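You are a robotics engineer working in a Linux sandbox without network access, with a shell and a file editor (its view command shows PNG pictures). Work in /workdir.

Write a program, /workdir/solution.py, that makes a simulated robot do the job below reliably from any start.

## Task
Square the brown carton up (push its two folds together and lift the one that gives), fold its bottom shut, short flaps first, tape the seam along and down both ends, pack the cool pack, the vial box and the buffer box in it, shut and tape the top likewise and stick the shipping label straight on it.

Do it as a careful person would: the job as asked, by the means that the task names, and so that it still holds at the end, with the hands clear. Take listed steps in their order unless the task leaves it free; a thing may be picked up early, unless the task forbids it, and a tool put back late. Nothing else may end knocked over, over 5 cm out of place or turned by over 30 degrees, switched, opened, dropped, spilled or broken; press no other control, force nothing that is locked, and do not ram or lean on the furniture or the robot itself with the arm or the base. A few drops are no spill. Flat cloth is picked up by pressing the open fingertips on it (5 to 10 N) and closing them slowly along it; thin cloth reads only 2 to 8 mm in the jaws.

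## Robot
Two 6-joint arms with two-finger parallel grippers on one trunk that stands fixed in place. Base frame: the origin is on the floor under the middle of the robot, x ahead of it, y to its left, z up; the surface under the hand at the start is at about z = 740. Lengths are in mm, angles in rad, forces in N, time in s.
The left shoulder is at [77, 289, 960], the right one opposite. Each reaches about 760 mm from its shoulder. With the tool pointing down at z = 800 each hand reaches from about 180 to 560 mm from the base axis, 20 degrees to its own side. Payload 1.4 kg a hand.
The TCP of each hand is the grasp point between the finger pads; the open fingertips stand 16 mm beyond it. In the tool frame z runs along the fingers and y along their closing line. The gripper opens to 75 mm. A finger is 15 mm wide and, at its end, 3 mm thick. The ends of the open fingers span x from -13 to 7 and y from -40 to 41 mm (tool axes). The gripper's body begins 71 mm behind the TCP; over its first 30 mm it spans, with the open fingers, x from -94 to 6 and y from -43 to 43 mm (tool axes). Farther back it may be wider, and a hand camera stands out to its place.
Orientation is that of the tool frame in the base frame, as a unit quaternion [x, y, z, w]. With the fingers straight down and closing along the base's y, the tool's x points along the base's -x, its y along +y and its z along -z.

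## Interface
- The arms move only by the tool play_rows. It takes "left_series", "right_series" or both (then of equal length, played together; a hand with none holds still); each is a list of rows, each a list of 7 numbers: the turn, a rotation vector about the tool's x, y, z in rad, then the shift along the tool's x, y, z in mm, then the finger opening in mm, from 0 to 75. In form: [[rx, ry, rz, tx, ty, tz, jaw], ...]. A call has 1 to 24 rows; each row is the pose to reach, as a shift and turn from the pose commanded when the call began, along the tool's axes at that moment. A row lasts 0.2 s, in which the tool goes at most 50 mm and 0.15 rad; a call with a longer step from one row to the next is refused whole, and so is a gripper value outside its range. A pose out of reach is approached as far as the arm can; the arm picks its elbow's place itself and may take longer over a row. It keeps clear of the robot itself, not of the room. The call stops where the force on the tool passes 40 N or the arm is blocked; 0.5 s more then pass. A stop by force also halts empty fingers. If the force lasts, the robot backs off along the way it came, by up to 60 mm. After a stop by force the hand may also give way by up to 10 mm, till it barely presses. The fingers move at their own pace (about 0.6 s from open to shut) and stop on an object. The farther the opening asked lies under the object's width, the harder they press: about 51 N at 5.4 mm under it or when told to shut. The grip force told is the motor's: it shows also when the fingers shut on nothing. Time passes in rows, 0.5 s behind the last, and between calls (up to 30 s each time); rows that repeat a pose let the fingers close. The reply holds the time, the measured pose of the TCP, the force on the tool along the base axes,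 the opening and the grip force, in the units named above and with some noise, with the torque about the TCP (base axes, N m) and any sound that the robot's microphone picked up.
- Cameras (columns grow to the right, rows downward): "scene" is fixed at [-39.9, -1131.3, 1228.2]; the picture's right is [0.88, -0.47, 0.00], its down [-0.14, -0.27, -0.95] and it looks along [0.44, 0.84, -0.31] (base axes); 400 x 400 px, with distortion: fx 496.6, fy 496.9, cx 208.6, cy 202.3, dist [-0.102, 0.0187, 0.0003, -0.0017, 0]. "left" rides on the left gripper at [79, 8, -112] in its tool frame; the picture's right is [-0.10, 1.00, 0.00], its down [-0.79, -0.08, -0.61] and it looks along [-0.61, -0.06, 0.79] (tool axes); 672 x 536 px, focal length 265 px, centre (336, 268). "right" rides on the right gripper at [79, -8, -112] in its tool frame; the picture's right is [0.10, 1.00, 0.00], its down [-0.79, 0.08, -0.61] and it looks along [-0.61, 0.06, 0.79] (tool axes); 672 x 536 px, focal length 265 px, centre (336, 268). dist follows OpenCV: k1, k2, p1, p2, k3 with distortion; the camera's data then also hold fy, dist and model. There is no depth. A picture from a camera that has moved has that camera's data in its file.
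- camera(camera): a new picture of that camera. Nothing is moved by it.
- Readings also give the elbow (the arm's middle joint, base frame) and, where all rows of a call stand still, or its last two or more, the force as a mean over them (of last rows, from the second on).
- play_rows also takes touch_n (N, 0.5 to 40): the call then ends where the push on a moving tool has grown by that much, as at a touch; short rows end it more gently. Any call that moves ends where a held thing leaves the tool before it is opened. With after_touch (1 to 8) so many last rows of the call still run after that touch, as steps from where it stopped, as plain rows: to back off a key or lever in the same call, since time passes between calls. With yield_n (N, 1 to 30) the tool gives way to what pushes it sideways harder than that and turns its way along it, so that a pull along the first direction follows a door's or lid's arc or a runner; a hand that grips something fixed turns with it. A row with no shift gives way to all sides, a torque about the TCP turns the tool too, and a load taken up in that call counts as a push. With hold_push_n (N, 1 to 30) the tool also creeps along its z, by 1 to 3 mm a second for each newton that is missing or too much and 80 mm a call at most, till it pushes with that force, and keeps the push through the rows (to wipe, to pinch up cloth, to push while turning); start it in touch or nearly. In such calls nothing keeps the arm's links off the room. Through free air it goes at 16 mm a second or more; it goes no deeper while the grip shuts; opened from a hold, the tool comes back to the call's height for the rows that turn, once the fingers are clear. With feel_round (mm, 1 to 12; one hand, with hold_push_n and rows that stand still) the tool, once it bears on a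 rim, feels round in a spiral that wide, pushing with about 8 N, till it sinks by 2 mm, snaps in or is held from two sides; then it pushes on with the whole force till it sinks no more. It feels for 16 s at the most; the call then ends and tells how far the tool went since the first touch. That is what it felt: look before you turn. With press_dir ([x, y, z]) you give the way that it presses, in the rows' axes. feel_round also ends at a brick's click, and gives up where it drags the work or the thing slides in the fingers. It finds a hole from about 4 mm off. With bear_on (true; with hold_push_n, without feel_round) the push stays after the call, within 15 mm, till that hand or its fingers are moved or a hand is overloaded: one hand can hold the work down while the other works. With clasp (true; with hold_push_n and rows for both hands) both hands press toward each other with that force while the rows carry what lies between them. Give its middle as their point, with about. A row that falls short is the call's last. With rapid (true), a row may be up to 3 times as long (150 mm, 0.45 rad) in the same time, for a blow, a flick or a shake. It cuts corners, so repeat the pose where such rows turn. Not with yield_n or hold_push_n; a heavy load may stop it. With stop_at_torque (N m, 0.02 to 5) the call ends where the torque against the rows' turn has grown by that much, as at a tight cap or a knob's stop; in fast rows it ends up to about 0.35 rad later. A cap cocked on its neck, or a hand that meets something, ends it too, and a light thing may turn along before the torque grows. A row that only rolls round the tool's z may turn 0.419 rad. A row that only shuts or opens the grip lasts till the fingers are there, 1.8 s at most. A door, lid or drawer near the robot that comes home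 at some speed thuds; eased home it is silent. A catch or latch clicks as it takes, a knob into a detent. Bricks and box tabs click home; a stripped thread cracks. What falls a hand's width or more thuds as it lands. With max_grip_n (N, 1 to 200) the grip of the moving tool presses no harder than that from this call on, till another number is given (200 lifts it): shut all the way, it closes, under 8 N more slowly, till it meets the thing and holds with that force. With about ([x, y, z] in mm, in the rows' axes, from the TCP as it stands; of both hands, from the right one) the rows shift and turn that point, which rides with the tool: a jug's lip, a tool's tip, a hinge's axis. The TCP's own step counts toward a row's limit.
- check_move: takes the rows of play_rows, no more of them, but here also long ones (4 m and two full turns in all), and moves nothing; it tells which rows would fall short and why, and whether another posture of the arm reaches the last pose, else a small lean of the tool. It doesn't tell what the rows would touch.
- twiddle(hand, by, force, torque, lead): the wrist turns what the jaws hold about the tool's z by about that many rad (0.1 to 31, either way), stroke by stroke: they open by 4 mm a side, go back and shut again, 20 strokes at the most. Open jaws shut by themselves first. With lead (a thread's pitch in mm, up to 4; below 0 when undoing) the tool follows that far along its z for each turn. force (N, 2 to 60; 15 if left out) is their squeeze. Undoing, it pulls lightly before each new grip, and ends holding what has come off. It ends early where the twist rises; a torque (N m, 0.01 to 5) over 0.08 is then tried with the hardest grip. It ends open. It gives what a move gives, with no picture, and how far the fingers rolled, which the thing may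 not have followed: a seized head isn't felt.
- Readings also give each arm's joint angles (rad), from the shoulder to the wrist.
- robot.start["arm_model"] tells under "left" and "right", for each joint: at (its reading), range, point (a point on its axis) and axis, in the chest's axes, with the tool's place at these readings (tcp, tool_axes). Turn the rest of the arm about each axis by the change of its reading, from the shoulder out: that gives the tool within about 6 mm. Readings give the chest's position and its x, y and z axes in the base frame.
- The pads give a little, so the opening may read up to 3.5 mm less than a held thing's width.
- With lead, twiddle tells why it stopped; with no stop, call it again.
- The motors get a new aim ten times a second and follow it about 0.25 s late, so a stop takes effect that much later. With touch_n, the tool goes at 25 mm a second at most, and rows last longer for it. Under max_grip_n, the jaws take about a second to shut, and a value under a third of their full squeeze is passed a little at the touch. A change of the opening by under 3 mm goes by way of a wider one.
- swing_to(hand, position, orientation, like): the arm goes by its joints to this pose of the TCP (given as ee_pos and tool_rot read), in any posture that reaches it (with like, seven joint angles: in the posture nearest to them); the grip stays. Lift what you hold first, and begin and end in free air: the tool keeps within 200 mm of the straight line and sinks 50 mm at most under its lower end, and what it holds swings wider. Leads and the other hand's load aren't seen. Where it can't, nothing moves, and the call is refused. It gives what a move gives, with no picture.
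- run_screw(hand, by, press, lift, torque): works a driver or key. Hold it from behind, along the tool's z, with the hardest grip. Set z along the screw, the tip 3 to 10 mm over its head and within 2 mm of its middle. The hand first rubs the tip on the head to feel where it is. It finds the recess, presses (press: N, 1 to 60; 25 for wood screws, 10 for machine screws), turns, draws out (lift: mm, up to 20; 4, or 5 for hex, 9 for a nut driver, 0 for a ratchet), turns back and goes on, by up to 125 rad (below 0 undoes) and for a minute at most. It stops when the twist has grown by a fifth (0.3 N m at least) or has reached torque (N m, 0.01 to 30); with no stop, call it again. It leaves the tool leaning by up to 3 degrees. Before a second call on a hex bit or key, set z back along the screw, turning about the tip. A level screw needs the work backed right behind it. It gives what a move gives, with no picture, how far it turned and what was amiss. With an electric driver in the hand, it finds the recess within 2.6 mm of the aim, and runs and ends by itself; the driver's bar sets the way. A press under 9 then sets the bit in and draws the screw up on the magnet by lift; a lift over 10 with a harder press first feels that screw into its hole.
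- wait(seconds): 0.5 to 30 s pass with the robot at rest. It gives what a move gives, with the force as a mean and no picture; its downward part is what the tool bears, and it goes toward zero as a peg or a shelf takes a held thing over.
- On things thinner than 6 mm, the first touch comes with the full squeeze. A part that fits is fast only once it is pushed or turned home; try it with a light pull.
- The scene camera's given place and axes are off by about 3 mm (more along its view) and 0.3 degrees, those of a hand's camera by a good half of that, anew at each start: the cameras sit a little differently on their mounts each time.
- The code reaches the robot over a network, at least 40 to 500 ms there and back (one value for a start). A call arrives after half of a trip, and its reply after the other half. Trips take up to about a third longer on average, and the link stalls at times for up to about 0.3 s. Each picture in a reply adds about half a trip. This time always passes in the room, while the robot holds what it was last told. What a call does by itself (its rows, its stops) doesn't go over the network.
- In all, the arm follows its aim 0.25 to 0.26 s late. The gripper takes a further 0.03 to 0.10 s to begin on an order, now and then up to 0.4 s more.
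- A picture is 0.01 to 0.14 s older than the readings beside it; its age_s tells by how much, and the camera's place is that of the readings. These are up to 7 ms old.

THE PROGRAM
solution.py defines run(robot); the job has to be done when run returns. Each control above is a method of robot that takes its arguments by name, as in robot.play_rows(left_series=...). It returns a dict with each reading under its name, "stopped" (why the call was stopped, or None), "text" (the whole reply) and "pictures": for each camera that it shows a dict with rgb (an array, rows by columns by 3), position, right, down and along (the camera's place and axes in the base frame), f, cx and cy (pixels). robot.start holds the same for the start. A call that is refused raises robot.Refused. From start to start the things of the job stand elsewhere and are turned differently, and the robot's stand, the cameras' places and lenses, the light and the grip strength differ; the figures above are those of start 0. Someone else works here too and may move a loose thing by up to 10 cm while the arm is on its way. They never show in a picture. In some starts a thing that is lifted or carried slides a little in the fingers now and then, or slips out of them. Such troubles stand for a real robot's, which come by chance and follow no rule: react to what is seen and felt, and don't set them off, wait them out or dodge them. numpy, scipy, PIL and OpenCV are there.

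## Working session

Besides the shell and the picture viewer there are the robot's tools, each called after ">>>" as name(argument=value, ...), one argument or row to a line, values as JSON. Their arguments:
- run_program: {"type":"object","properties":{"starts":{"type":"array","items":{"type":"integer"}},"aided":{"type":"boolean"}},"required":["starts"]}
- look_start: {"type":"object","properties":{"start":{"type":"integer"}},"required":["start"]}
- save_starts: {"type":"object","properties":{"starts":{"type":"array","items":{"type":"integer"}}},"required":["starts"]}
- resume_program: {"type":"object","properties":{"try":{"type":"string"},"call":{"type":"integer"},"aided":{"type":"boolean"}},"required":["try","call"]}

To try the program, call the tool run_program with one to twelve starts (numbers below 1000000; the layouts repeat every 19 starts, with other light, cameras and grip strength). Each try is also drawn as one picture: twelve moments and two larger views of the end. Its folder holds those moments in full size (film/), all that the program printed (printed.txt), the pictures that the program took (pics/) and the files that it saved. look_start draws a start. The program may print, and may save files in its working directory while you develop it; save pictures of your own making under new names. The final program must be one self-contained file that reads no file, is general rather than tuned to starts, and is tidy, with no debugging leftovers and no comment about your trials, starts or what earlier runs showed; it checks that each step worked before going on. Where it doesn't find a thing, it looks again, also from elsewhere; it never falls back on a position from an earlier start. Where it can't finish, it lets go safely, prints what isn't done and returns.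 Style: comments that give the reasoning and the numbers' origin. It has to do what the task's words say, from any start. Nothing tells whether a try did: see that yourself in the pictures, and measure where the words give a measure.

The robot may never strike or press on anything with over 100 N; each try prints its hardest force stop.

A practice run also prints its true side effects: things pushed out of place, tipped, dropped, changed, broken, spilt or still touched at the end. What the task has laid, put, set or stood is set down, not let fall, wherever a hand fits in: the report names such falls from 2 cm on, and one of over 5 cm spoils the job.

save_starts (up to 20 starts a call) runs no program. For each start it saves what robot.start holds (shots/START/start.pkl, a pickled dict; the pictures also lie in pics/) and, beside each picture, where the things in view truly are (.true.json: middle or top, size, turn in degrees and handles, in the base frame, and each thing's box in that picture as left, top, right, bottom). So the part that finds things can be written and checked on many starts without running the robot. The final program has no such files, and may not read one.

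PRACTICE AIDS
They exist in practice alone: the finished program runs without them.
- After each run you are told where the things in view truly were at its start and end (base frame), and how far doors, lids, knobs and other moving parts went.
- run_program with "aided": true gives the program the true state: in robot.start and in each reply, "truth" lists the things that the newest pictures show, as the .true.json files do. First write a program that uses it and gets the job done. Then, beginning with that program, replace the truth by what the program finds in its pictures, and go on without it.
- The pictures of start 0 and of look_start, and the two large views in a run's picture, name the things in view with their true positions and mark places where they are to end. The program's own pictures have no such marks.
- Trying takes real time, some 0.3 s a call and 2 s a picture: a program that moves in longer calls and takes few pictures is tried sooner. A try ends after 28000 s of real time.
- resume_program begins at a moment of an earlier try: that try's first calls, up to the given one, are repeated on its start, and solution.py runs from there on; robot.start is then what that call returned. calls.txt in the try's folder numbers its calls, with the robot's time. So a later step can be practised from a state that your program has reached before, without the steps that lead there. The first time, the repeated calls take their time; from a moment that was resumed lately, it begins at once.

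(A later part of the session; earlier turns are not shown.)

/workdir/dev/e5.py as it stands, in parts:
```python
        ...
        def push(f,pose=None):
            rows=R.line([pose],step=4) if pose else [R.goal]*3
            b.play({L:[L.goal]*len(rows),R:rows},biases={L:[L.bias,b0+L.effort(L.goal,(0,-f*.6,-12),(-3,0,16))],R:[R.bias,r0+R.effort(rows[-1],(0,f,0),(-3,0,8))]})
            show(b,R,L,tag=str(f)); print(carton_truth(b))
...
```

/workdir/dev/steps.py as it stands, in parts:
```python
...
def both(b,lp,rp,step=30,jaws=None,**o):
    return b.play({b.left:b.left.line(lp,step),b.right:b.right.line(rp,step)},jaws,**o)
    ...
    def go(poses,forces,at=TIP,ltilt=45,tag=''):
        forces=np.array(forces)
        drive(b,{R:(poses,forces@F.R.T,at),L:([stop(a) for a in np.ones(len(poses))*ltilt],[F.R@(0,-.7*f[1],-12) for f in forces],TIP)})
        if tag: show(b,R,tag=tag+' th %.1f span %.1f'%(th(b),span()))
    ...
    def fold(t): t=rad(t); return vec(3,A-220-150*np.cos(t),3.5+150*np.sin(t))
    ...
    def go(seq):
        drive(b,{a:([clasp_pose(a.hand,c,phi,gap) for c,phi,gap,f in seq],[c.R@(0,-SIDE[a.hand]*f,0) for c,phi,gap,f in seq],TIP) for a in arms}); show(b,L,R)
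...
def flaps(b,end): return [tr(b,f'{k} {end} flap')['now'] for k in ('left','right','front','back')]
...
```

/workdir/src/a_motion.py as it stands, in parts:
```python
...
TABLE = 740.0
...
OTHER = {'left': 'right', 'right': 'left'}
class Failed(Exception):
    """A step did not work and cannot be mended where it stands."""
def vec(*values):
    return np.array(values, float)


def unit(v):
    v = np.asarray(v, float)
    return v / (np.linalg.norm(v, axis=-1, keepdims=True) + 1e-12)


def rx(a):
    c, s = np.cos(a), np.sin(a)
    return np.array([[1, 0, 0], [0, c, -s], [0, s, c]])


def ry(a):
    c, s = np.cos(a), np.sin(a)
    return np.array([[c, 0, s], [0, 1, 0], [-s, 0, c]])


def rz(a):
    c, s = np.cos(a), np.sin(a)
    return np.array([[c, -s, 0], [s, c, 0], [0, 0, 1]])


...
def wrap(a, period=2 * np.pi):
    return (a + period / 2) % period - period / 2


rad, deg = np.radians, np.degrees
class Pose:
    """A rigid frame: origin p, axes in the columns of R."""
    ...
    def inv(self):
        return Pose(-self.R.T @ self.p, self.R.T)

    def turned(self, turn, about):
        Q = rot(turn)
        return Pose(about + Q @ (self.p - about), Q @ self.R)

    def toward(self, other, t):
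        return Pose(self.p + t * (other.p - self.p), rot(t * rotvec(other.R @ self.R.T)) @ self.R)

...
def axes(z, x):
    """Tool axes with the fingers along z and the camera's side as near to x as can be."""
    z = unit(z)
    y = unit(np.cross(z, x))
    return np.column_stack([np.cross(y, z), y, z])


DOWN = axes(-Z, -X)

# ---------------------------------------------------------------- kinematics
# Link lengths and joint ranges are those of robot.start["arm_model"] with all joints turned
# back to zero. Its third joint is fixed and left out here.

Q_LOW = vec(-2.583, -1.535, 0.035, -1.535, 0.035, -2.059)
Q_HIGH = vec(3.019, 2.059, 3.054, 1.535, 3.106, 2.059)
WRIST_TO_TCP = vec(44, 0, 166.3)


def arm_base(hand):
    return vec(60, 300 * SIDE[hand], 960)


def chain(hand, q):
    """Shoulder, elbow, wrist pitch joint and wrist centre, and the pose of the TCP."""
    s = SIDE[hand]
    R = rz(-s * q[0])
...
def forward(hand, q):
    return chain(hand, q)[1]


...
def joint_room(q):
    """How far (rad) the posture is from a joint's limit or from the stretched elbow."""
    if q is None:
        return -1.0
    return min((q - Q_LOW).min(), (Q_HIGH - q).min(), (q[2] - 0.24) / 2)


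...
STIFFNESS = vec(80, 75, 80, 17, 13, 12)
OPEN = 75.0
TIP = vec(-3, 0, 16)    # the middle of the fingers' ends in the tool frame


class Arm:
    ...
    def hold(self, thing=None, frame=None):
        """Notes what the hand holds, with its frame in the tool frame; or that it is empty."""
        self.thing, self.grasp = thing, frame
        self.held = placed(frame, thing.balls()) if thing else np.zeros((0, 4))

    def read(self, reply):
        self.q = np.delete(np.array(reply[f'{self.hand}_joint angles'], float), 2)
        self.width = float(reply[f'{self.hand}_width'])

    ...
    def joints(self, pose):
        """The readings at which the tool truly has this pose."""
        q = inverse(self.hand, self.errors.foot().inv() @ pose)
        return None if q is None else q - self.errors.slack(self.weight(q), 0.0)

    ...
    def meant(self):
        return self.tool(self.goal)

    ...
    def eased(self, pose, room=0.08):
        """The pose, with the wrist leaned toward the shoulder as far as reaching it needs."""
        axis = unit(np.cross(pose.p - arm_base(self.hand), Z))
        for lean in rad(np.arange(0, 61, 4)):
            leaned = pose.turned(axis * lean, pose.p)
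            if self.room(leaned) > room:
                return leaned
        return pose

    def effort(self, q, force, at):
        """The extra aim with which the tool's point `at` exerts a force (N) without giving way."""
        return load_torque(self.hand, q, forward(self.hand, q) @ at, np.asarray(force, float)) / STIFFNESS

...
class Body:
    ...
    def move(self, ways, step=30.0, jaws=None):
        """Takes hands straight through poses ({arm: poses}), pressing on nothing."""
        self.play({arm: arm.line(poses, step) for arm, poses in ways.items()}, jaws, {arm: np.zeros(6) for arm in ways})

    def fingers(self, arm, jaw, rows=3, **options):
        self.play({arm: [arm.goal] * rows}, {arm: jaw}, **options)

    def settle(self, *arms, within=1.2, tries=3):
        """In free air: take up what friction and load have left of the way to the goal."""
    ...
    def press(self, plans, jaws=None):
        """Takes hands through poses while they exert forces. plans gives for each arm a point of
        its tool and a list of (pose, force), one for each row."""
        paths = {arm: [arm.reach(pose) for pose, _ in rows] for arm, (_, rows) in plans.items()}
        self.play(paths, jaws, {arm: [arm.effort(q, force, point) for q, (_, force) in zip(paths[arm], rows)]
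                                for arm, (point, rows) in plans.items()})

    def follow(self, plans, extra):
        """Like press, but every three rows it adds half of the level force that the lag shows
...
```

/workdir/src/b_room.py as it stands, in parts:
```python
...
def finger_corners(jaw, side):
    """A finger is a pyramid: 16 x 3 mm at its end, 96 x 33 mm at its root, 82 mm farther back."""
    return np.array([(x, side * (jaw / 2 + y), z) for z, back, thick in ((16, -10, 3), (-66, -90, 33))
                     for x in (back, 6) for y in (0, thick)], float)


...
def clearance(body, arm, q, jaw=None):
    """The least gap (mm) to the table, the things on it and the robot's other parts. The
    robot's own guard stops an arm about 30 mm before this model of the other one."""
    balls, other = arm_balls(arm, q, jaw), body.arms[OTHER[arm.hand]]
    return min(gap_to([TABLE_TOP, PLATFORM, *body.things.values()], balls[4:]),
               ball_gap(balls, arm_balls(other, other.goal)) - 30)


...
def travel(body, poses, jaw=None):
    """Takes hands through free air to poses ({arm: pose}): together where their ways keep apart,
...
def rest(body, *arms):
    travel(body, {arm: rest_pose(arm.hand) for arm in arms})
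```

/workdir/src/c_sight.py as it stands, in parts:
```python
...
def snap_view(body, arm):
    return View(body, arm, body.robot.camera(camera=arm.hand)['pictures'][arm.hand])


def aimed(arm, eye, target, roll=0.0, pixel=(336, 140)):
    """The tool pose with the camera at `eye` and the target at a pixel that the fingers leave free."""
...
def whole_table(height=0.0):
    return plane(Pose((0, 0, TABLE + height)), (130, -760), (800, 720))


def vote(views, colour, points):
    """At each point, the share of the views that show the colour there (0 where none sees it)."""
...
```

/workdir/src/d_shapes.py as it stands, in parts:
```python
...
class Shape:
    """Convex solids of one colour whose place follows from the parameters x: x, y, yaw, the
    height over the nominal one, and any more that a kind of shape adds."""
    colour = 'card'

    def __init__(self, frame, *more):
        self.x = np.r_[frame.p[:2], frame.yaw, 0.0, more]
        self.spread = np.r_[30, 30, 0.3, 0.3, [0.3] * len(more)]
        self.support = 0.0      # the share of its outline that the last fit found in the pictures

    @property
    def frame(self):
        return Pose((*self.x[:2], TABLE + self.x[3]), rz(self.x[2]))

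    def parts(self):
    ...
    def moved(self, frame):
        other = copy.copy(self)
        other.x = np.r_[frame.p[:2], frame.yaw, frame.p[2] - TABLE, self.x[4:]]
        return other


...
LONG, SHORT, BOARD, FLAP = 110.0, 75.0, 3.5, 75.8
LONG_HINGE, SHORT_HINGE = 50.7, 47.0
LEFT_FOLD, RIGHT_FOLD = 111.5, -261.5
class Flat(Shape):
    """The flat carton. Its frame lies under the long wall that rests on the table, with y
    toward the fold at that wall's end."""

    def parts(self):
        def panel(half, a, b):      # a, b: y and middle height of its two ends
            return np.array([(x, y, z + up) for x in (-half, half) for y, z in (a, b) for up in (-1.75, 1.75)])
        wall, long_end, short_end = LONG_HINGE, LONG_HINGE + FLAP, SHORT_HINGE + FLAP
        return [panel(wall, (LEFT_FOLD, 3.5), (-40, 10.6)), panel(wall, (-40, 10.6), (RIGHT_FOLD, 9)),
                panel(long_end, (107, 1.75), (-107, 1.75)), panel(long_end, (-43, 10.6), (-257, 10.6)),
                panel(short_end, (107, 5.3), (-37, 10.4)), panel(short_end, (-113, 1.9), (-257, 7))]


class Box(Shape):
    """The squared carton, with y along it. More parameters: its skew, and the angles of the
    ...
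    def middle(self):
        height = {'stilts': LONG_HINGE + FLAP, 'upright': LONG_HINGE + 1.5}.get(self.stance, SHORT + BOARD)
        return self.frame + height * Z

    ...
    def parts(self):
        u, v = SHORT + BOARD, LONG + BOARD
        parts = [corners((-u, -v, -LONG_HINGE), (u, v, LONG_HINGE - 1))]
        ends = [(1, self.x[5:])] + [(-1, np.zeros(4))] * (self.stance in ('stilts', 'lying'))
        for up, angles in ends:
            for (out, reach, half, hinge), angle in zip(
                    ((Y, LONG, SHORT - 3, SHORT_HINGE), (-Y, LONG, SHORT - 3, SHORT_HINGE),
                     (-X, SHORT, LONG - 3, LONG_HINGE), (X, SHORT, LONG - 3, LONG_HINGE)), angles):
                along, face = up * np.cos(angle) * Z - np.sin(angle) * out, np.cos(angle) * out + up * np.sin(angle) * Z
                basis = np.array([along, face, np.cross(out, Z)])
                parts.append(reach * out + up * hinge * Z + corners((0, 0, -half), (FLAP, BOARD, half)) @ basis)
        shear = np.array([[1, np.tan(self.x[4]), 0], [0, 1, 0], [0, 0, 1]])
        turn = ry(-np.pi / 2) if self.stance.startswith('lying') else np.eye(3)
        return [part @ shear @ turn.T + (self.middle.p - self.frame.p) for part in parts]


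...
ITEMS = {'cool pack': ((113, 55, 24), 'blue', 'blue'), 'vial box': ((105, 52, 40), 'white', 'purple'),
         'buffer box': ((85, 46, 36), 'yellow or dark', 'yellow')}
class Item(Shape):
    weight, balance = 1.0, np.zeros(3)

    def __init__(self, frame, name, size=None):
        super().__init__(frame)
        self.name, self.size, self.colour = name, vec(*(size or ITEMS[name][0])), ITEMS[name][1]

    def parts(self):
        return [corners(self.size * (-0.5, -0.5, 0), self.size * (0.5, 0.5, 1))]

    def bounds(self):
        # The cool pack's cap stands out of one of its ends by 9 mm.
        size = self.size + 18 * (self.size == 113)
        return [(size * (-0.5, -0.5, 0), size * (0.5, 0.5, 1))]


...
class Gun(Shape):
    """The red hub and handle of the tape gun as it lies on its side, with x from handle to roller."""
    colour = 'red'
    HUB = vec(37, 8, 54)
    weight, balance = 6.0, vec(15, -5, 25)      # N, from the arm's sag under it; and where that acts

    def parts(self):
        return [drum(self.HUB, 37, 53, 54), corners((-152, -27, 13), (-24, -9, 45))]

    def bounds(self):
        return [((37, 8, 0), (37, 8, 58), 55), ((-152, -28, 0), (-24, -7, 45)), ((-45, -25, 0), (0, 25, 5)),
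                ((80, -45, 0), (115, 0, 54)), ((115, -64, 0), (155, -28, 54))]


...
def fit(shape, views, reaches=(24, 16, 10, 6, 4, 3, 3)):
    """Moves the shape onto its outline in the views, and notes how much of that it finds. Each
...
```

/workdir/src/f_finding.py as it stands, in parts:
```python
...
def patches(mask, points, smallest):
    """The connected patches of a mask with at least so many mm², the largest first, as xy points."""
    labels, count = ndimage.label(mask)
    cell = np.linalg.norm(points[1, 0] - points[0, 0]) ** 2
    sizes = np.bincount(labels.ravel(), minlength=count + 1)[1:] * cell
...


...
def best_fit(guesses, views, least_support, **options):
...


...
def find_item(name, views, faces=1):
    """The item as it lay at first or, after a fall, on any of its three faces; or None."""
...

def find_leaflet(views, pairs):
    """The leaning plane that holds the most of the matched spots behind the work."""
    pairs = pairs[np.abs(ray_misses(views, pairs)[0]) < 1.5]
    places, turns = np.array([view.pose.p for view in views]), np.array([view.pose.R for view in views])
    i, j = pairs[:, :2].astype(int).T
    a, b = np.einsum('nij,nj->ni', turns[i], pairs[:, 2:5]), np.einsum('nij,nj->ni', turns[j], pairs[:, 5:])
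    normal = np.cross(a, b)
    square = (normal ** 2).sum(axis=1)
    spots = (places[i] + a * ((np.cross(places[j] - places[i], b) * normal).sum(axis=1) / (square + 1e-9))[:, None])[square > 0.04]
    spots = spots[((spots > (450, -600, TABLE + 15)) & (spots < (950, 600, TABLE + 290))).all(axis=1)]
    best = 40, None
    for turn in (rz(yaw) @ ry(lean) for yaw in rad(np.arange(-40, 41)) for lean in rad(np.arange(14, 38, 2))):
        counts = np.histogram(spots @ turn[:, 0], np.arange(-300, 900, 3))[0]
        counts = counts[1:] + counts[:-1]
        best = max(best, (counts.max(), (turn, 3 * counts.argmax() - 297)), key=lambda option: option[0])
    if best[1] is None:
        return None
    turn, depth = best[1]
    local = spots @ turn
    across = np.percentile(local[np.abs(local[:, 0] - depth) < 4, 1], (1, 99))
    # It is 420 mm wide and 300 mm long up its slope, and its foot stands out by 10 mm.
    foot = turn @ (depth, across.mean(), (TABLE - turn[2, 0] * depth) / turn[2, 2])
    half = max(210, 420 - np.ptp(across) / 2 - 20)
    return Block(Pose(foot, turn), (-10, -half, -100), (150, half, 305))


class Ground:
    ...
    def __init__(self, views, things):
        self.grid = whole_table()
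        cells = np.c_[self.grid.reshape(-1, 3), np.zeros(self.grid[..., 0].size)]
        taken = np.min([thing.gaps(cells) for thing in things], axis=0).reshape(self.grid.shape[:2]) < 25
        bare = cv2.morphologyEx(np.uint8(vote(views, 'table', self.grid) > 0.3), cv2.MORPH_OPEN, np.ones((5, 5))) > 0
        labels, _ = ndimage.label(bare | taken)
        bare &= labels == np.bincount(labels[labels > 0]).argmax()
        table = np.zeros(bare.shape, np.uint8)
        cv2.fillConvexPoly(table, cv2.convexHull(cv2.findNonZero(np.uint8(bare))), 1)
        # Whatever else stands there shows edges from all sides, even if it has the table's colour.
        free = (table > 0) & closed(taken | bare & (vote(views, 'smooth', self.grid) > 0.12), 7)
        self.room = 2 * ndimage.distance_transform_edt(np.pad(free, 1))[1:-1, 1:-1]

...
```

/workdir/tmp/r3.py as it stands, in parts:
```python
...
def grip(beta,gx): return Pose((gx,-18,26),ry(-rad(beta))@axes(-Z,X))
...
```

View /workdir/tmp/m.png

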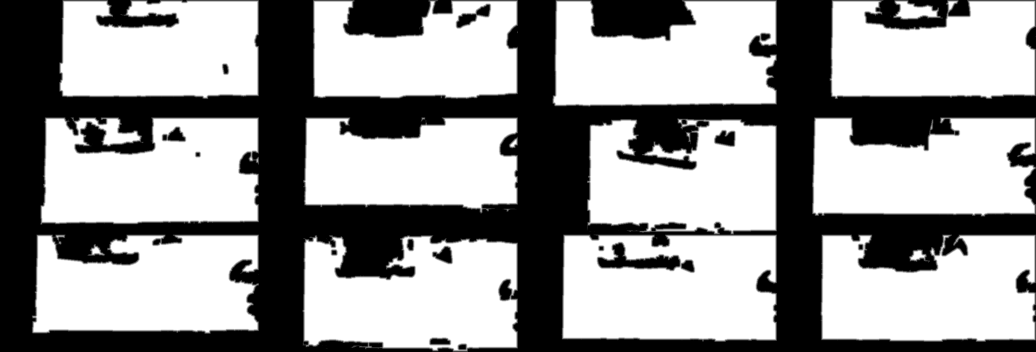

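```bash
cd /workdir; python3 - <<'E'
s=open('src/f_finding.py').read()
s=s.replace("""        self.room = 2 * ndimage""","""        labels, _ = ndimage.label(~free)
        free |= (np.bincount(labels.ravel()) < 150)[labels]
        self.room = 2 * ndimage""")
s=s.replace('''def find_leaflet(''','''def find_box(views, stance, flaps):
    """The squared carton, from the patch that all views see as cardboard a little over the table."""
    grid = whole_table(40)
    mask = cv2.morphologyEx(np.uint8(vote(views, 'card', grid) > 0.8), cv2.MORPH_OPEN, np.ones((15, 15))) > 0
    guesses = [Box(Pose((*np.median(patch, axis=0), TABLE), rz(yaw)), stance, flaps)
               for patch in patches(mask, grid, 12000)[:2] for yaw in rad(np.arange(-75, 90, 30))]
    return best_fit(guesses, views, 0.5, reaches=(40, 30, 24, 16, 10, 6, 4, 3))


def find_leaflet(''')
open('src/f_finding.py','w').write(s)

s=open('src/d_shapes.py').read()
s=s.replace("shear = np.array([[1, np.tan(self.x[4]), 0], [0, 1, 0], [0, 0, 1]])","shear = np.array([[np.cos(self.x[4]), 0, 0], [np.sin(self.x[4]), 1, 0], [0, 0, 1]])")
s=s.replace(".get(self.stance, SHORT + BOARD)",".get(self.stance, SHORT * np.cos(self.x[4]) + BOARD)")
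s=s.replace('''    toward the fold at that wall's end."""
''','''    toward the fold at that wall's end."""

    @property
    def middle(self):
        return self.frame @ Pose((0, -SHORT, 0))
''')
s=s.replace("""    colour = 'card'

    def __init__(self, frame, *more):""","""    colour = 'card'
    enough = 0.6    # the share of its outline that has to be found

    def __init__(self, frame, *more):""")
s=s.replace("    weight, balance = 1.0, np.zeros(3)\n","    enough, weight, balance = 0.4, 1.0, np.zeros(3)\n")
s=s.replace("""        self.name, self.size, self.colour = name, vec(*(size or ITEMS[name][0])), ITEMS[name][1]
""","""        self.name, self.size, self.colour = name, vec(*(size or ITEMS[name][0])), ITEMS[name][1]
        self.width = self.size[1]
""")
s=s.replace("""    HUB = vec(37, 8, 54)
""","""    name, width = 'tape gun', 22.0
    HUB, ROLLER = vec(37, 8, 54), vec(143, -52, 29)
""")
open('src/d_shapes.py','w').write(s)

s=open('src/a_motion.py').read()
s=s.replace('''        """The pose, with the wrist leaned toward the shoulder as far as reaching it needs."""
        axis = unit(np.cross(pose.p - arm_base(self.hand), Z))
        for lean in rad(np.arange(0, 61, 4)):
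            leaned = pose.turned(axis * lean, pose.p)
''','''        """The pose, with the wrist leaned toward the shoulder as far as reaching it needs."""
        axis = unit(np.cross(pose.p - arm_base(self.hand), Z))
        for lean in rad(np.arange(0, 61, 4)):
            leaned = pose.turned(axis * lean, pose.p)
''')
s=s.replace('''    def effort(self, q, force, at):''','''    def carrying(self, frame):
        """The tool pose that puts the held thing at this frame."""
        return frame @ self.grasp.inv()

    def effort(self, q, force, at):''')
s=s.replace('''DOWN = axes(-Z, -X)
''','''DOWN = axes(-Z, -X)
TIP = vec(-3, 0, 16)    # the middle of the fingers' ends in the tool frame


def pointing(frame, place, turn, point=TIP):
    """The tool pose with the axes `turn` that has its `point` at a place; both are given in a frame."""
    return frame @ Pose(np.asarray(place, float) - turn @ point, turn)


def leaning(left=0.0, back=0.0):
    """Fingers down and the camera toward the robot, with the wrist leaned by so many degrees."""
    return ry(-rad(back)) @ rx(-rad(left)) @ DOWN


def outward(side, lean):
    """Fingers down and the camera to one side, with the wrist leaned that way."""
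    return rx(-side * rad(lean)) @ axes(-Z, side * Y)
''').replace("OPEN = 75.0\nTIP = vec(-3, 0, 16)    # the middle of the fingers' ends in the tool frame\n","OPEN = 75.0\n")
open('src/a_motion.py','w').write(s)
E
cat > src/g_looking.py <<'E'


# ------------------------------------------------------------- looking again

def vantage(body, arm, target, eye):
    """A free pose, well within reach, from which the camera sees the target from about there."""
    options = []
    for back in (0, 40, 90, 150):
        place = eye + back * unit(arm_base(arm.hand) + (220, 0, 130) - eye)
        for roll in rad(np.arange(-105, 106, 15)):
            pose = aimed(arm, place, target, roll)
            q = arm.joints(pose)
            if joint_room(q) > 0.15 and q[1] > -0.6:
                options.append((min(joint_room(q), 0.5) - 0.1 * abs(roll) - back / 200, pose, q))
    for _, pose, q in sorted(options, key=lambda option: -option[0]):
        if clearance(body, arm, q, OPEN) > 20:
            return pose
    return None


def look(body, sights):
    """Pictures by the hands' cameras ({arm: (target, eye)}), as far as the arms get there."""
    poses = {arm: vantage(body, arm, vec(*target), vec(*eye)) for arm, (target, eye) in sights.items()}
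    poses = {arm: pose for arm, pose in poses.items() if pose}
    if poses:
        travel(body, poses, OPEN)
    return [snap_view(body, arm) for arm in poses]


def look_round(body, point, distance, arms):
    """Pictures of a point from two sides, by these arms or the nearer of them."""
    views = []
    arms = [arm for arm in arms if point[1] * arm.side > -130] or arms[:1]
    for turn in (0.5, -0.4)[:3 - len(arms)]:
        ways = {arm: rz(-turn * arm.side) @ unit((arm_base(arm.hand) - point) * (1, 1, 0)) for arm in arms}
        views += look(body, {arm: (point, point + distance * unit(0.55 * way + Z)) for arm, way in ways.items()})
    return views


def find(name, views, faces=1):
    finders = {'carton': find_flat, Gun.name: find_gun, 'label': find_label}
    return finders[name](views) if name in finders else find_item(name, views, faces)


def search(body, name, near, arms, faces=1):
    """Looks for a thing round a point, and then over the whole table."""
    places = [near] + [vec(430, y, TABLE) for y in sorted((-450, -150, 150, 380), key=lambda y: abs(y - near[1]))]
    for place in places:
        views = look_round(body, place, 330, arms)
        thing = find(name, views, faces) if views else None
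        if thing:
            return thing
    raise Failed(f'the {name} is not to be seen')


def refind(body, name, views, arms):
    """Measures a thing anew in these views. If it has been moved, these arms search for it."""
    old = body.things[name]
    thing = fit(old.moved(old.frame), views)
    if thing.support < thing.enough:
        thing = search(body, name, old.frame.p, arms, 3 if name in ITEMS else 1)
    body.things[name] = thing
    return thing


SHUT = (np.pi / 2,) * 4


def view_box(body, arms, second=False):
    """Pictures of the carton from above its ends, or else from farther forward."""
    middle = body.things['carton'].middle.p
    shift = vec(-170, 170, 230) if second else vec(-70, 290, 190)
    return look(body, {arm: (middle + 15 * Z, middle + shift * (1, arm.side, 1)) for arm in arms})


def measure(body, *guesses):
    """Looks at the squared carton with both hands and takes the guess that fits best, or
    searches for it in these stances. Returns it and the pictures."""
    body.things['carton'], views = guesses[0], []
    for second in (False, True):
        views += view_box(body, body.both, second)
        box = max((fit(guess.moved(guess.frame), views) for guess in guesses), key=lambda box: box.support)
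        if box.support > 0.75:
            break
    if box.support < box.enough:
        found = [find_box(views, guess.stance, guess.x[5:]) for guess in guesses]
        box = max([box] + [other for other in found if other], key=lambda box: box.support)
    if box.support < 0.5:
        raise Failed('the carton does not stand as it should')
    body.things['carton'] = box
    return box, views
E
cat > src/h_handling.py <<'E'


# ------------------------------------------------------ picking and putting

def free_arms(body, arm):
    """This arm, and the other one unless that holds or presses on something."""
    other = body.arms[OTHER[arm.hand]]
    return [arm] + [other] * (not other.thing and not other.push.any())


def pick(body, name, arm, grip, jaw=OPEN, force=200):
    """Lifts a thing by a grip (the tool's pose in its frame), after a last look from above it.
    Returns False, with the hand clear, if the thing is no longer where the grip was planned."""
    planned = body.things[name]
    travel(body, {arm: arm.eased(planned.frame @ grip + 100 * Z)}, jaw)
    thing = refind(body, name, [snap_view(body, arm)], free_arms(body, arm))
    if max(thing.frame.gap(planned.frame) / vec(15, 0.2)) > 1 or thing.width != planned.width:
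        return False
    pose = thing.frame @ grip
    body.move({arm: [arm.eased(pose + 50 * Z, 0.03)]}, jaws={arm: jaw})
    body.settle(arm)
    body.move({arm: [pose]}, 12)
    body.settle(arm, tries=2)
    body.fingers(arm, 0, 5, max_grip_n=force)
    if abs(arm.width - thing.width) > 6:
        body.fingers(arm, jaw, max_grip_n=200)
        body.move({arm: [arm.eased(pose + 100 * Z)]})
        return False
    # The fingers have centred the thing between them.
    grasp = arm.pose.inv() @ thing.frame
    arm.hold(body.things.pop(name), grasp + Y * (grip.inv().p[1] - grasp.p[1]))
    body.move({arm: [pose + 3 * Z, arm.eased(pose + 24 * Z, 0.03)]}, 7)
    body.move({arm: [arm.eased(pose + 70 * Z)]}, 20)
    check_hold(arm)
    return True


def check_hold(arm):
    if arm.width < arm.thing.width - 8:
        raise Failed(f'the {arm.thing.name} has slipped out')


def put(body, arm, frame, jaw=OPEN):
    """Sets the held thing down at a frame on the table and draws the hand up."""
    pose = arm.carrying(frame)
    travel(body, {arm: arm.eased(pose + 70 * Z)})
    body.move({arm: [arm.eased(pose + 25 * Z, 0.03)]}, 20)
    body.settle(arm, within=2, tries=2)
    body.move({arm: [pose - Z]}, 6)
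    check_hold(arm)
    body.things[arm.thing.name] = arm.thing.moved(frame)
    arm.hold()
    body.fingers(arm, 0, 2)     # the table takes the weight over before the fingers open
    body.fingers(arm, jaw, 4, max_grip_n=200)
    body.move({arm: [arm.eased(pose + 50 * Z, 0.03), arm.eased(pose + 100 * Z)]})


def slide_rows(poses, way, press, pull):
    """Rows that bring fingertips down on something, draw it along and come up again."""
    first, last, down = poses[0], poses[-1], -press * Z
    return ([(first + up * Z, share * down) for up, share in ((6, 0), (1, 0.2), (0, 0.6), (0, 1), (0, 1))]
            + [(pose, down + pull * way) for pose in poses[1:] + [last] * 2]
            + [(last + up * Z, share * down) for up, share in ((0, 1), (0, 0.4), (12, 0), (30, 0))])


def slide(body, ways, press, pull, jaw):
    """Draws a thing along under the fingertips ({arm: poses}). They hold on card about twice as
    well as that does on the table."""
    travel(body, {arm: arm.eased(poses[0] + 60 * Z) for arm, poses in ways.items()}, jaw)
    body.move({arm: [poses[0] + 14 * Z] for arm, poses in ways.items()}, 15)
    body.settle(*ways)
    body.press({arm: (TIP, slide_rows(poses, unit(poses[-1].p - poses[0].p), press, pull)) for arm, poses in ways.items()})
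    body.move({arm: [arm.eased(poses[-1] + 70 * Z)] for arm, poses in ways.items()})


def back_off(body, arm):
    """Lets up any pressure and draws a hand back along its fingers and up, as far as it gets."""
    for way in (-25 * arm.meant.R[:, 2] + 10 * Z, 50 * Z, 50 * Z):
        try:
            body.move({arm: [arm.eased(arm.meant + way)]}, 15)
        except Failed:
            pass


def let_go(body):
    """After a failure: gets both hands clear and empty. A thing still held goes back where it
    was taken from, and one that has slipped out is looked for."""
    for arm in body.both:
        if clearance(body, arm, arm.goal) < 25 or arm.push.any():
            back_off(body, arm)
    for arm in body.both:
        thing = arm.thing
        if thing and arm.width > thing.width - 8:
            put(body, arm, thing.frame)
        elif thing:
            under = arm.pose @ arm.grasp
            arm.hold()
            body.things[thing.name] = thing.moved(Pose((*under.p[:2], TABLE), rz(under.yaw)))
            body.fingers(arm, OPEN, max_grip_n=200)
    rest(body, *body.both)
E
cat > src/i_carton.py <<'E'


# ------------------------------------------------------------- squaring up

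def drag(body, goal):
    """Slides the flat carton's middle toward a goal under a fingertip of each hand, turning it
    by 50 degrees at most."""
    start = body.things['carton'].middle
    end = start.toward(goal, min(1, rad(50) / (start.gap(goal)[1] + 1e-9)))
    across = start.R.T @ rz(-wrap(end.yaw - start.yaw) / 2) @ Y * 105
    count = int(max(start.gap(end) / vec(10, 0.05))) + 2
    ways = {}
    for arm in body.both:
        places = [start.toward(end, t) @ (across * arm.side) + 8 * Z for t in np.linspace(0, 1, count)]
        farthest = max(places, key=lambda place: np.linalg.norm(place - arm_base(arm.hand)))
        turn = arm.eased(Pose(farthest + 40 * Z, leaning(12 * arm.side, 5)), 0.25).R
        ways[arm] = [pointing(Pose(), place, turn) for place in places]
    slide(body, ways, 5, 2.5, 0)
    body.things['carton'] = Flat(end @ Pose((0, SHORT, 0)))


# Squaring is told for the carton's frame F and the angle (degrees) of its end walls to the
# table. One hand is a stop at the lower fold; the other raises the opposite fold toward it.
# `side` is the stop's side.
FINGER_EDGE = vec(-28, 0, -2)   # a point on the fingers' slanted back edges


def stop_pose(F, side, lean=45.0, shift=(0, 0, 0)):
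    return pointing(F, (vec(3, 116, -1) + shift) * (1, side, 1), leaning(side * lean))


def poke_pose(F, place):
    return pointing(F, place, leaning(6, 8))


def fold_place(angle, stop=LEFT_FOLD):
    """Where the upper fold is, with the lower one at y = stop."""
    return vec(3, stop - 2 * LONG - 2 * SHORT * np.cos(rad(angle)), BOARD + 2 * SHORT * np.sin(rad(angle)))


def fold_force(angle):
    """What turns the creases, aimed ever more downward so that the carton needs no stop at last."""
    return vec(0, np.interp(angle, (25, 35, 50, 70, 90, 105, 120, 150), (13, 11, 8, 6, 4, 2.5, 1.5, 0)),
               -np.interp(angle, (10, 25, 50, 70, 90, 105, 120, 150), (2, 3, 4, 5, 7, 9, 9, 7)))


def raise_pose(F, side, angle, off=0.0, stop=LEFT_FOLD):
    place = (fold_place(angle, stop) + (-3, -3 - off, 2)) * (1, side, 1)
    return pointing(F, place, outward(-side, np.interp(angle, (30, 105, 150), (20, -8, -12))), FINGER_EDGE)


def set_stop(body, F, side):
    """Presses the stopping hand's fingertips on the table beside the fold; returns where the fold will lie."""
    arm = body.left if side > 0 else body.right
    body.move({arm: [stop_pose(F, side)]}, 4)
    body.press({arm: (TIP, [(stop_pose(F, side), -force * Z) for force in (0, 6, 12)])})
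    return side * (F.inv() @ arm.pose @ TIP)[1] - 5


def against_stop(body, F, side, point, rows, leans=45.0):
    """Plays rows (pose, force in F) of the pushing hand while the stop takes up the push."""
    stop, pusher = body.both[::int(side)]
    body.press({pusher: (point, [(pose, F.R @ force) for pose, force in rows]),
                stop: (TIP, [(stop_pose(F, side, lean), F.R @ (0, -0.7 * force[1], -12))
                             for (_, force), lean in zip(rows, np.broadcast_to(leans, len(rows)))])})


def push_folds_together(body, F):
    """Squeezes the flat carton between its folds and lifts the right one till it gives.
    Returns where the left fold lies."""
    left, right = body.both
    travel(body, {left: stop_pose(F, 1, shift=(0, 4, 60)), right: poke_pose(F, (3, -280, 60))}, 0)
    body.move({left: [stop_pose(F, 1, shift=(0, 4, 13))], right: [poke_pose(F, (3, -280, 12))]}, 15)
    body.settle(left, right)
    body.move({right: [poke_pose(F, (3, -272, 1))]}, 4)
    stop = set_stop(body, F, 1)

    def squeeze(lifts, forces):
        """The right fold, lifted by so many degrees about the left one, is pushed toward that."""
        spans = [rx(-rad(lift)) @ (0, -376, 0) for lift in lifts]
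        against_stop(body, F, 1, TIP, [(poke_pose(F, span + (3, stop, 1)), -unit(span) * force)
                                       for span, force in zip(spans, forces)])
        return np.linalg.norm(left.pose @ TIP - right.pose @ TIP)

    squeeze([0] * 4, (0, 3, 6, 9))
    squeeze(np.linspace(0, 8, 8), [10] * 8)
    span = squeeze([8] * 3, (13, 16, 16))
    for force in range(19, 35, 3):
        last, span = span, squeeze(8 + vec(1.5, 3, 1.5, 0, -1.5, 0), [force] * 6)
        if span < last - 4:
            break
    else:
        raise Failed('the folds do not give')
    # A first bend that stays, so that the fingers' back edges get hold of the fold.
    stop = (F.inv() @ left.pose @ TIP)[1] - 5
    for angles, shares in ((np.linspace(25, 46, 7), np.ones(7)), (np.linspace(43, 12, 8), np.linspace(0.6, 0, 8))):
        against_stop(body, F, 1, TIP, [(poke_pose(F, fold_place(angle, stop) + (0, -6, -4)), fold_force(angle) * share)
                                       for angle, share in zip(angles, shares)])
    body.move({right: [poke_pose(F, fold_place(12, stop) + (0, -25, 10))]})
    return stop


def raise_walls(body, F, side, stop, start, peak):
    """Pushes the upper fold from its present angle to a peak beyond square, and lets it spring back."""
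    still, pusher = body.both[::int(side)]

    def rows(angles, shares=1.0):
        return [(raise_pose(F, side, angle, 0, stop), fold_force(angle) * (1, side, 1) * share)
                for angle, share in zip(angles, np.broadcast_to(shares, len(angles)))]

    body.move({pusher: [raise_pose(F, side, start, 22, stop) + 15 * Z]}, jaws={pusher: 50})
    body.move({pusher: [raise_pose(F, side, start, off, stop) for off in (22, 6)]}, 8)
    against_stop(body, F, side, FINGER_EDGE, rows([start] * 4, (0.2, 0.4, 0.6, 0.7)))
    angles = np.linspace(start + 2, 108, int((108 - start) / 3) + 1)
    against_stop(body, F, side, FINGER_EDGE, rows(angles), np.interp(angles, (70, 100), (45, 50)))
    # From here on the wall leans over the stop, so that has to go.
    body.move({still: [stop_pose(F, side, lean, shift) for lean, shift in
                       ((50, (0, 25, 8)), (50, (0, 80, 50)), (30, (0, 130, 140)))]}, 20)
    back = np.linspace(peak, 84, 18)
    for part in (rows(np.linspace(110, peak, 16)), rows(back, np.interp(back, (95, peak), (0, 0.7)))):
        body.press({pusher: (FINGER_EDGE, [(pose, F.R @ force) for pose, force in part])})
    body.move({pusher: [pusher.meant + F.R @ (0, -side * out, up) for out, up in ((20, 20), (60, 70))]})


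def bend_again(body, box, peak):
    """Pushes the lying carton's walls to a peak angle against the way that they lean."""
    side = -np.sign(box.x[4])
    F, start = box.frame @ Pose((0, -SHORT * np.sin(box.x[4]), 0)), 87 - deg(abs(box.x[4]))
    still, pusher = body.both[::int(side)]
    travel(body, {still: stop_pose(F, side, shift=(0, 20, 50)), pusher: raise_pose(F, side, start, 30) + 40 * Z}, 0)
    body.move({still: [stop_pose(F, side, shift=(0, 6, 13))]}, 15)
    body.settle(still, pusher)
    raise_walls(body, F, side, set_stop(body, F, side), start, peak)


# --------------------------------------------------------- tipping and turning

NEXT_STANCE = {'lying': 'stilts', 'stilts': 'lying shut', 'lying shut': 'upright'}
# Where the end walls are clasped, from their middles, so that the hands' roots stay off the table.
CLASP_SHIFT = {'lying': vec(0, 0, 22), 'stilts': vec(-20, 0, 0), 'lying shut': vec(-18, 0, 22)}


def clasp_pose(arm, box, goal, share, gap=0.0, lift=0.0):
    """Both open fingertips on an end wall, a share of the way through the quarter turn from box
    to goal. The wrists lean 32 degrees up and swing from -56 to 34 degrees, which their joints allow."""
    angle = share * np.pi / 2
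    between = box.frame.toward(goal.frame, share)
    height = (box.middle.p[2] - TABLE) * np.cos(angle) + (goal.middle.p[2] - TABLE) * np.sin(angle) + lift
    wrist = ry(angle - rad(56)) @ (0, arm.side * np.cos(rad(32)), np.sin(rad(32)))
    place = ry(angle) @ CLASP_SHIFT[box.stance] + (0, arm.side * (LONG + BOARD + gap), height)
    return pointing(between, place, axes(-wrist, -arm.side * Y), vec(-9, 0, 16))


def tip(body, goal):
    """Clasps the carton between both hands and turns it a quarter, its near side up."""
    box = body.things['carton']

    def squeeze(rows):
        body.press({arm: (TIP, [(clasp_pose(arm, box, goal, share, gap, lift),
                                 box.frame.toward(goal.frame, share).R @ (0, -arm.side * force, 0))
                                for share, gap, lift, force in rows]) for arm in body.both})

    travel(body, {arm: clasp_pose(arm, box, goal, 0, 30, 90) for arm in body.both}, OPEN)
    body.move({arm: [clasp_pose(arm, box, goal, 0, gap) for gap in (22, 12)] for arm in body.both}, 22)
    body.settle(*body.both)
    squeeze([(0, gap, 0, force) for gap, force in ((6, 0), (2, 0), (0, 2), (0, 4), (0, 6), (0, 7), (0, 7))])
    body.things['carton'] = goal
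    squeeze([(0, 0, lift, 7) for lift in (8, 16, 22)] + [(share, 0, 22, 7) for share in np.linspace(0.04, 1, 21)])
    squeeze([(1, 0, lift, 7) for lift in (15, 9, 4, 0, -3, -3)]
            + [(1, gap, 0, force) for gap, force in ((0, 4), (0, 1), (5, 0), (15, 0), (22, 0))])
    body.move({arm: [clasp_pose(arm, box, goal, 0.75, 45, 60) + (goal.frame.p - box.frame.p) / 4] for arm in body.both})


def steer_pose(arm, lid, point, normal, off=0.0, up=0.0):
    """The shut fingers reaching 24 mm below a wall's upper edge and touching that at a point of
    the lid; the right hand takes the opposite point."""
    normal = lid.R @ normal * arm.side
    point = lid @ (point * arm.side) + normal * off + up * Z
    turn = arm.eased(Pose(point, leaning(25 * arm.side)), 0.25).R
    ends, roots = np.stack([finger_corners(0, side).reshape(2, 4, 3) for side in (-1, 1)], axis=1).reshape(2, 8, 3) @ turn.T
    level = ends[:, 2].min() + 24
    rim = ends + (roots - ends) * ((level - ends[:, 2]) / (roots - ends)[:, 2])[:, None]
    place = point - rim.mean(axis=0)
    return Pose(place - normal * ((place + np.vstack([ends, rim]) - point) @ normal).min(), turn)


def steer(body, place, turn, point, normal):
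    """Turns the shut carton and slides it to a place, squeezed with 4.5 N between two fingertips."""
    box = body.things['carton']
    end = box.moved(Pose(place, rz(box.frame.yaw + turn)))

    def squeeze(rows):
        lids = [box.lid.toward(end.lid, t) for t, _, _ in rows]
        body.press({arm: (TIP, [(steer_pose(arm, lid, point, normal, off), -force * arm.side * unit(lid.R @ (unit(point) + normal)))
                                for lid, (_, off, force) in zip(lids, rows)]) for arm in body.both})

    travel(body, {arm: steer_pose(arm, box.lid, point, normal, 25, 60) for arm in body.both}, 0)
    body.move({arm: [steer_pose(arm, box.lid, point, normal, *way) for way in ((18, 30), (15, 0))] for arm in body.both}, 15)
    body.settle(*body.both, within=2, tries=2)
    count = int(max(box.frame.gap(end.frame) / vec(8, 0.075))) + 6
    body.things['carton'] = end
    squeeze([(0, off, force) for off, force in ((8, 0), (3, 0), (0, 1), (0, 3), (0, 4.5))]
            + [(t, 0, 4.5) for t in np.r_[np.linspace(0, 1, count), 1, 1]])
    squeeze([(1, off, force) for off, force in ((0, 2), (2, 0), (8, 0), (15, 0))])
    body.move({arm: [steer_pose(arm, end.lid, point, normal, 25, 60)] for arm in body.both}, 20)


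LONG_WALLS, END_WALLS = (vec(SHORT + BOARD, 38, 0), X), (vec(-25, LONG + BOARD, 0), Y)


# ------------------------------------------------------------------- folding

def hinge_frame(box):
    return box.middle + SHORT_HINGE * Z


def fold_short_flaps(body, peak):
    """Bends both short flaps in to a peak angle (degrees), with the fingertips 52 mm from the creases."""
    B, point = hinge_frame(body.things['carton']), vec(4, 0, 15)

    def at(arm, angle, off=0.0):
        place = rx(arm.side * rad(angle)) @ (0, arm.side * (BOARD + off), 52) + (0, arm.side * LONG, 0)
        return pointing(B, place, outward(arm.side, np.interp(angle, (100, 150), (32, 22))), point)

    def bend(angles, share):
        body.press({arm: (point, [(at(arm, angle), B.R @ rx(arm.side * rad(min(angle, 110))) @ (-arm.side * Y)
                                   * share * np.interp(angle, (0, 45), (0.5, 3))) for angle in angles]) for arm in body.both})

    clear = {arm: arm.eased(at(arm, 0, 35) + 20 * Z) for arm in body.both}
    travel(body, clear, 30)
    body.move({arm: [at(arm, 0, 15)] for arm in body.both}, 15)
    body.settle(*body.both)
    bend(np.linspace(0, 70, 16), 1)
    bend(np.linspace(70, peak, int((peak - 70) / 5) + 2), 1)
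    bend(np.linspace(peak, peak - 70, 12), 0)
    body.move({arm: [pose] for arm, pose in clear.items()})


def bar_axes(azimuth, slope, roll):
    """The shut fingers' slanted back edge as a bar that points this way (degrees)."""
    return rz(rad(azimuth)) @ ry(rad(slope)) @ rx(rad(roll)) @ ry(-rad(45)) @ axes(-Z, X)


# The points of the fingers that bear on the long flaps' edges, and on the short flaps.
FLAP_POINT, BAR_POINT = {'left': vec(-37, 0, -11), 'right': vec(6, 10, -16)}, vec(-50, 0, -24)


def flap_pose(arm, B, angle, off=0.0):
    """The left hand on the near long flap's edge, or the right one on the far flap's. At last
    the left one's fingers lie across the seam."""
    if arm.hand == 'left':
        along, turn = 68, bar_axes(np.interp(angle, (65, 88), (-128, -135)), np.interp(angle, (45, 72, 88), (17, 12, 4)),
                                   np.interp(angle, (50, 80), (35, 28)))
    else:
        along, turn = -10, ry(-rad(np.interp(angle, (45, 72), (39, 43)))) @ rx(rad(40)) @ axes(-Z, -Y)
    edge = ry(-rad(angle)) @ (2, 0, FLAP) + (SHORT + 0.3 * off, along, LONG_HINGE - SHORT_HINGE + off)
    return pointing(B, edge * (-arm.side, 1, 1), turn, FLAP_POINT[arm.hand])


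def flap_force(arm, B, angle):
    """Mostly downward, so that the table's friction holds the carton."""
    right = arm.hand == 'right'
    return B.R @ (arm.side * np.interp(angle, (0, 12, 30, 50, 75), (2, 4.5 + right, 3 + right, 2, 0)), 0,
                  -np.interp(angle, (0, 30, 50, 75, 90), (8, 8, 6, 6, 5 if right else 16)) - right)


def bar_pose(B, up, along=0.0):
    """The right hand's fingers lying along the seam, over both short flaps."""
    return pointing(B, (2, 8 + along, up), rz(rad(22)) @ rx(rad(45)) @ axes(-Z, Y), BAR_POINT)


def fold_long_flaps(body, hold_short):
    """Shuts both long flaps and leaves the left hand lying on them. With hold_short the right hand
    first keeps the short flaps down till the near long flap is over them."""
    B, (left, right) = hinge_frame(body.things['carton']), body.both
    extra = {arm: np.zeros(3) for arm in body.both}

    def touch(*arms):
        body.press({arm: (FLAP_POINT[arm.hand], [(flap_pose(arm, B, 0, off), flap_force(arm, B, 0) * share * (share, 1, 1))
                                                 for off, share in ((8, 0), (3, 0.1), (0, 0.4), (0, 0.7), (0, 1))]) for arm in arms})

    def bend(angles, *arms):
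        body.follow({arm: (FLAP_POINT[arm.hand], [(flap_pose(arm, B, angle), flap_force(arm, B, angle)) for angle in angles])
                     for arm in arms}, extra)

    def beside(arm):
        return arm.eased(flap_pose(arm, B, 0, 30) + (0, 100 * arm.side, 15))

    def above(arm):
        return [arm.eased(flap_pose(arm, B, 0, 28)), flap_pose(arm, B, 0, 14)]

    if hold_short:
        travel(body, {left: beside(left), right: right.eased(bar_pose(B, 85, -170))}, 0)
        body.move({left: above(left), right: [right.eased(bar_pose(B, 75, -30)), bar_pose(B, 45)]}, 20)
        body.settle(left, right)
        body.press({right: (BAR_POINT, [(bar_pose(B, up), -np.interp(up, (-18, 25), (9, 0)) * Z) for up in np.linspace(40, -18, 10)])})
        touch(left)
        bend(np.linspace(2, 44, 13), left)
        body.move({right: [bar_pose(B, 0), bar_pose(B, 12, -5), bar_pose(B, 16, -110),
                           right.eased(bar_pose(B, 30, -190)), right.eased(bar_pose(B, 85, -200))]}, 15)
        travel(body, {right: beside(right)})
        body.move({right: above(right)}, 20)
        body.settle(right)
        touch(right)
        bend(np.linspace(2, 44, 10), right)
    else:
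        travel(body, {arm: beside(arm) for arm in body.both}, 0)
        body.move({arm: above(arm) for arm in body.both}, 20)
        body.settle(left, right)
        touch(left, right)
        bend(np.r_[np.linspace(2, 20, 6), np.linspace(24, 44, 6)], left, right)
    bend(np.linspace(48, 76, 9), left, right)
    angles = np.r_[np.linspace(78, 90, 6), 90, 90]
    body.press({left: (FLAP_POINT['left'], [(flap_pose(left, B, angle), flap_force(left, B, angle)) for angle in angles]),
                right: (FLAP_POINT['right'], [(flap_pose(right, B, min(angle, 82)), -4 * Z) for angle in angles])})
    body.press({right: (TIP, [(flap_pose(right, B, 82, off), -force * Z) for off, force in ((0, 2), (5, 0), (15, 0), (30, 0))])})
    body.things['carton'].x[5:] = SHUT
    body.move({right: [right.eased(right.meant + (0, -160, 40))]})
E
```

```text
(no output)
```

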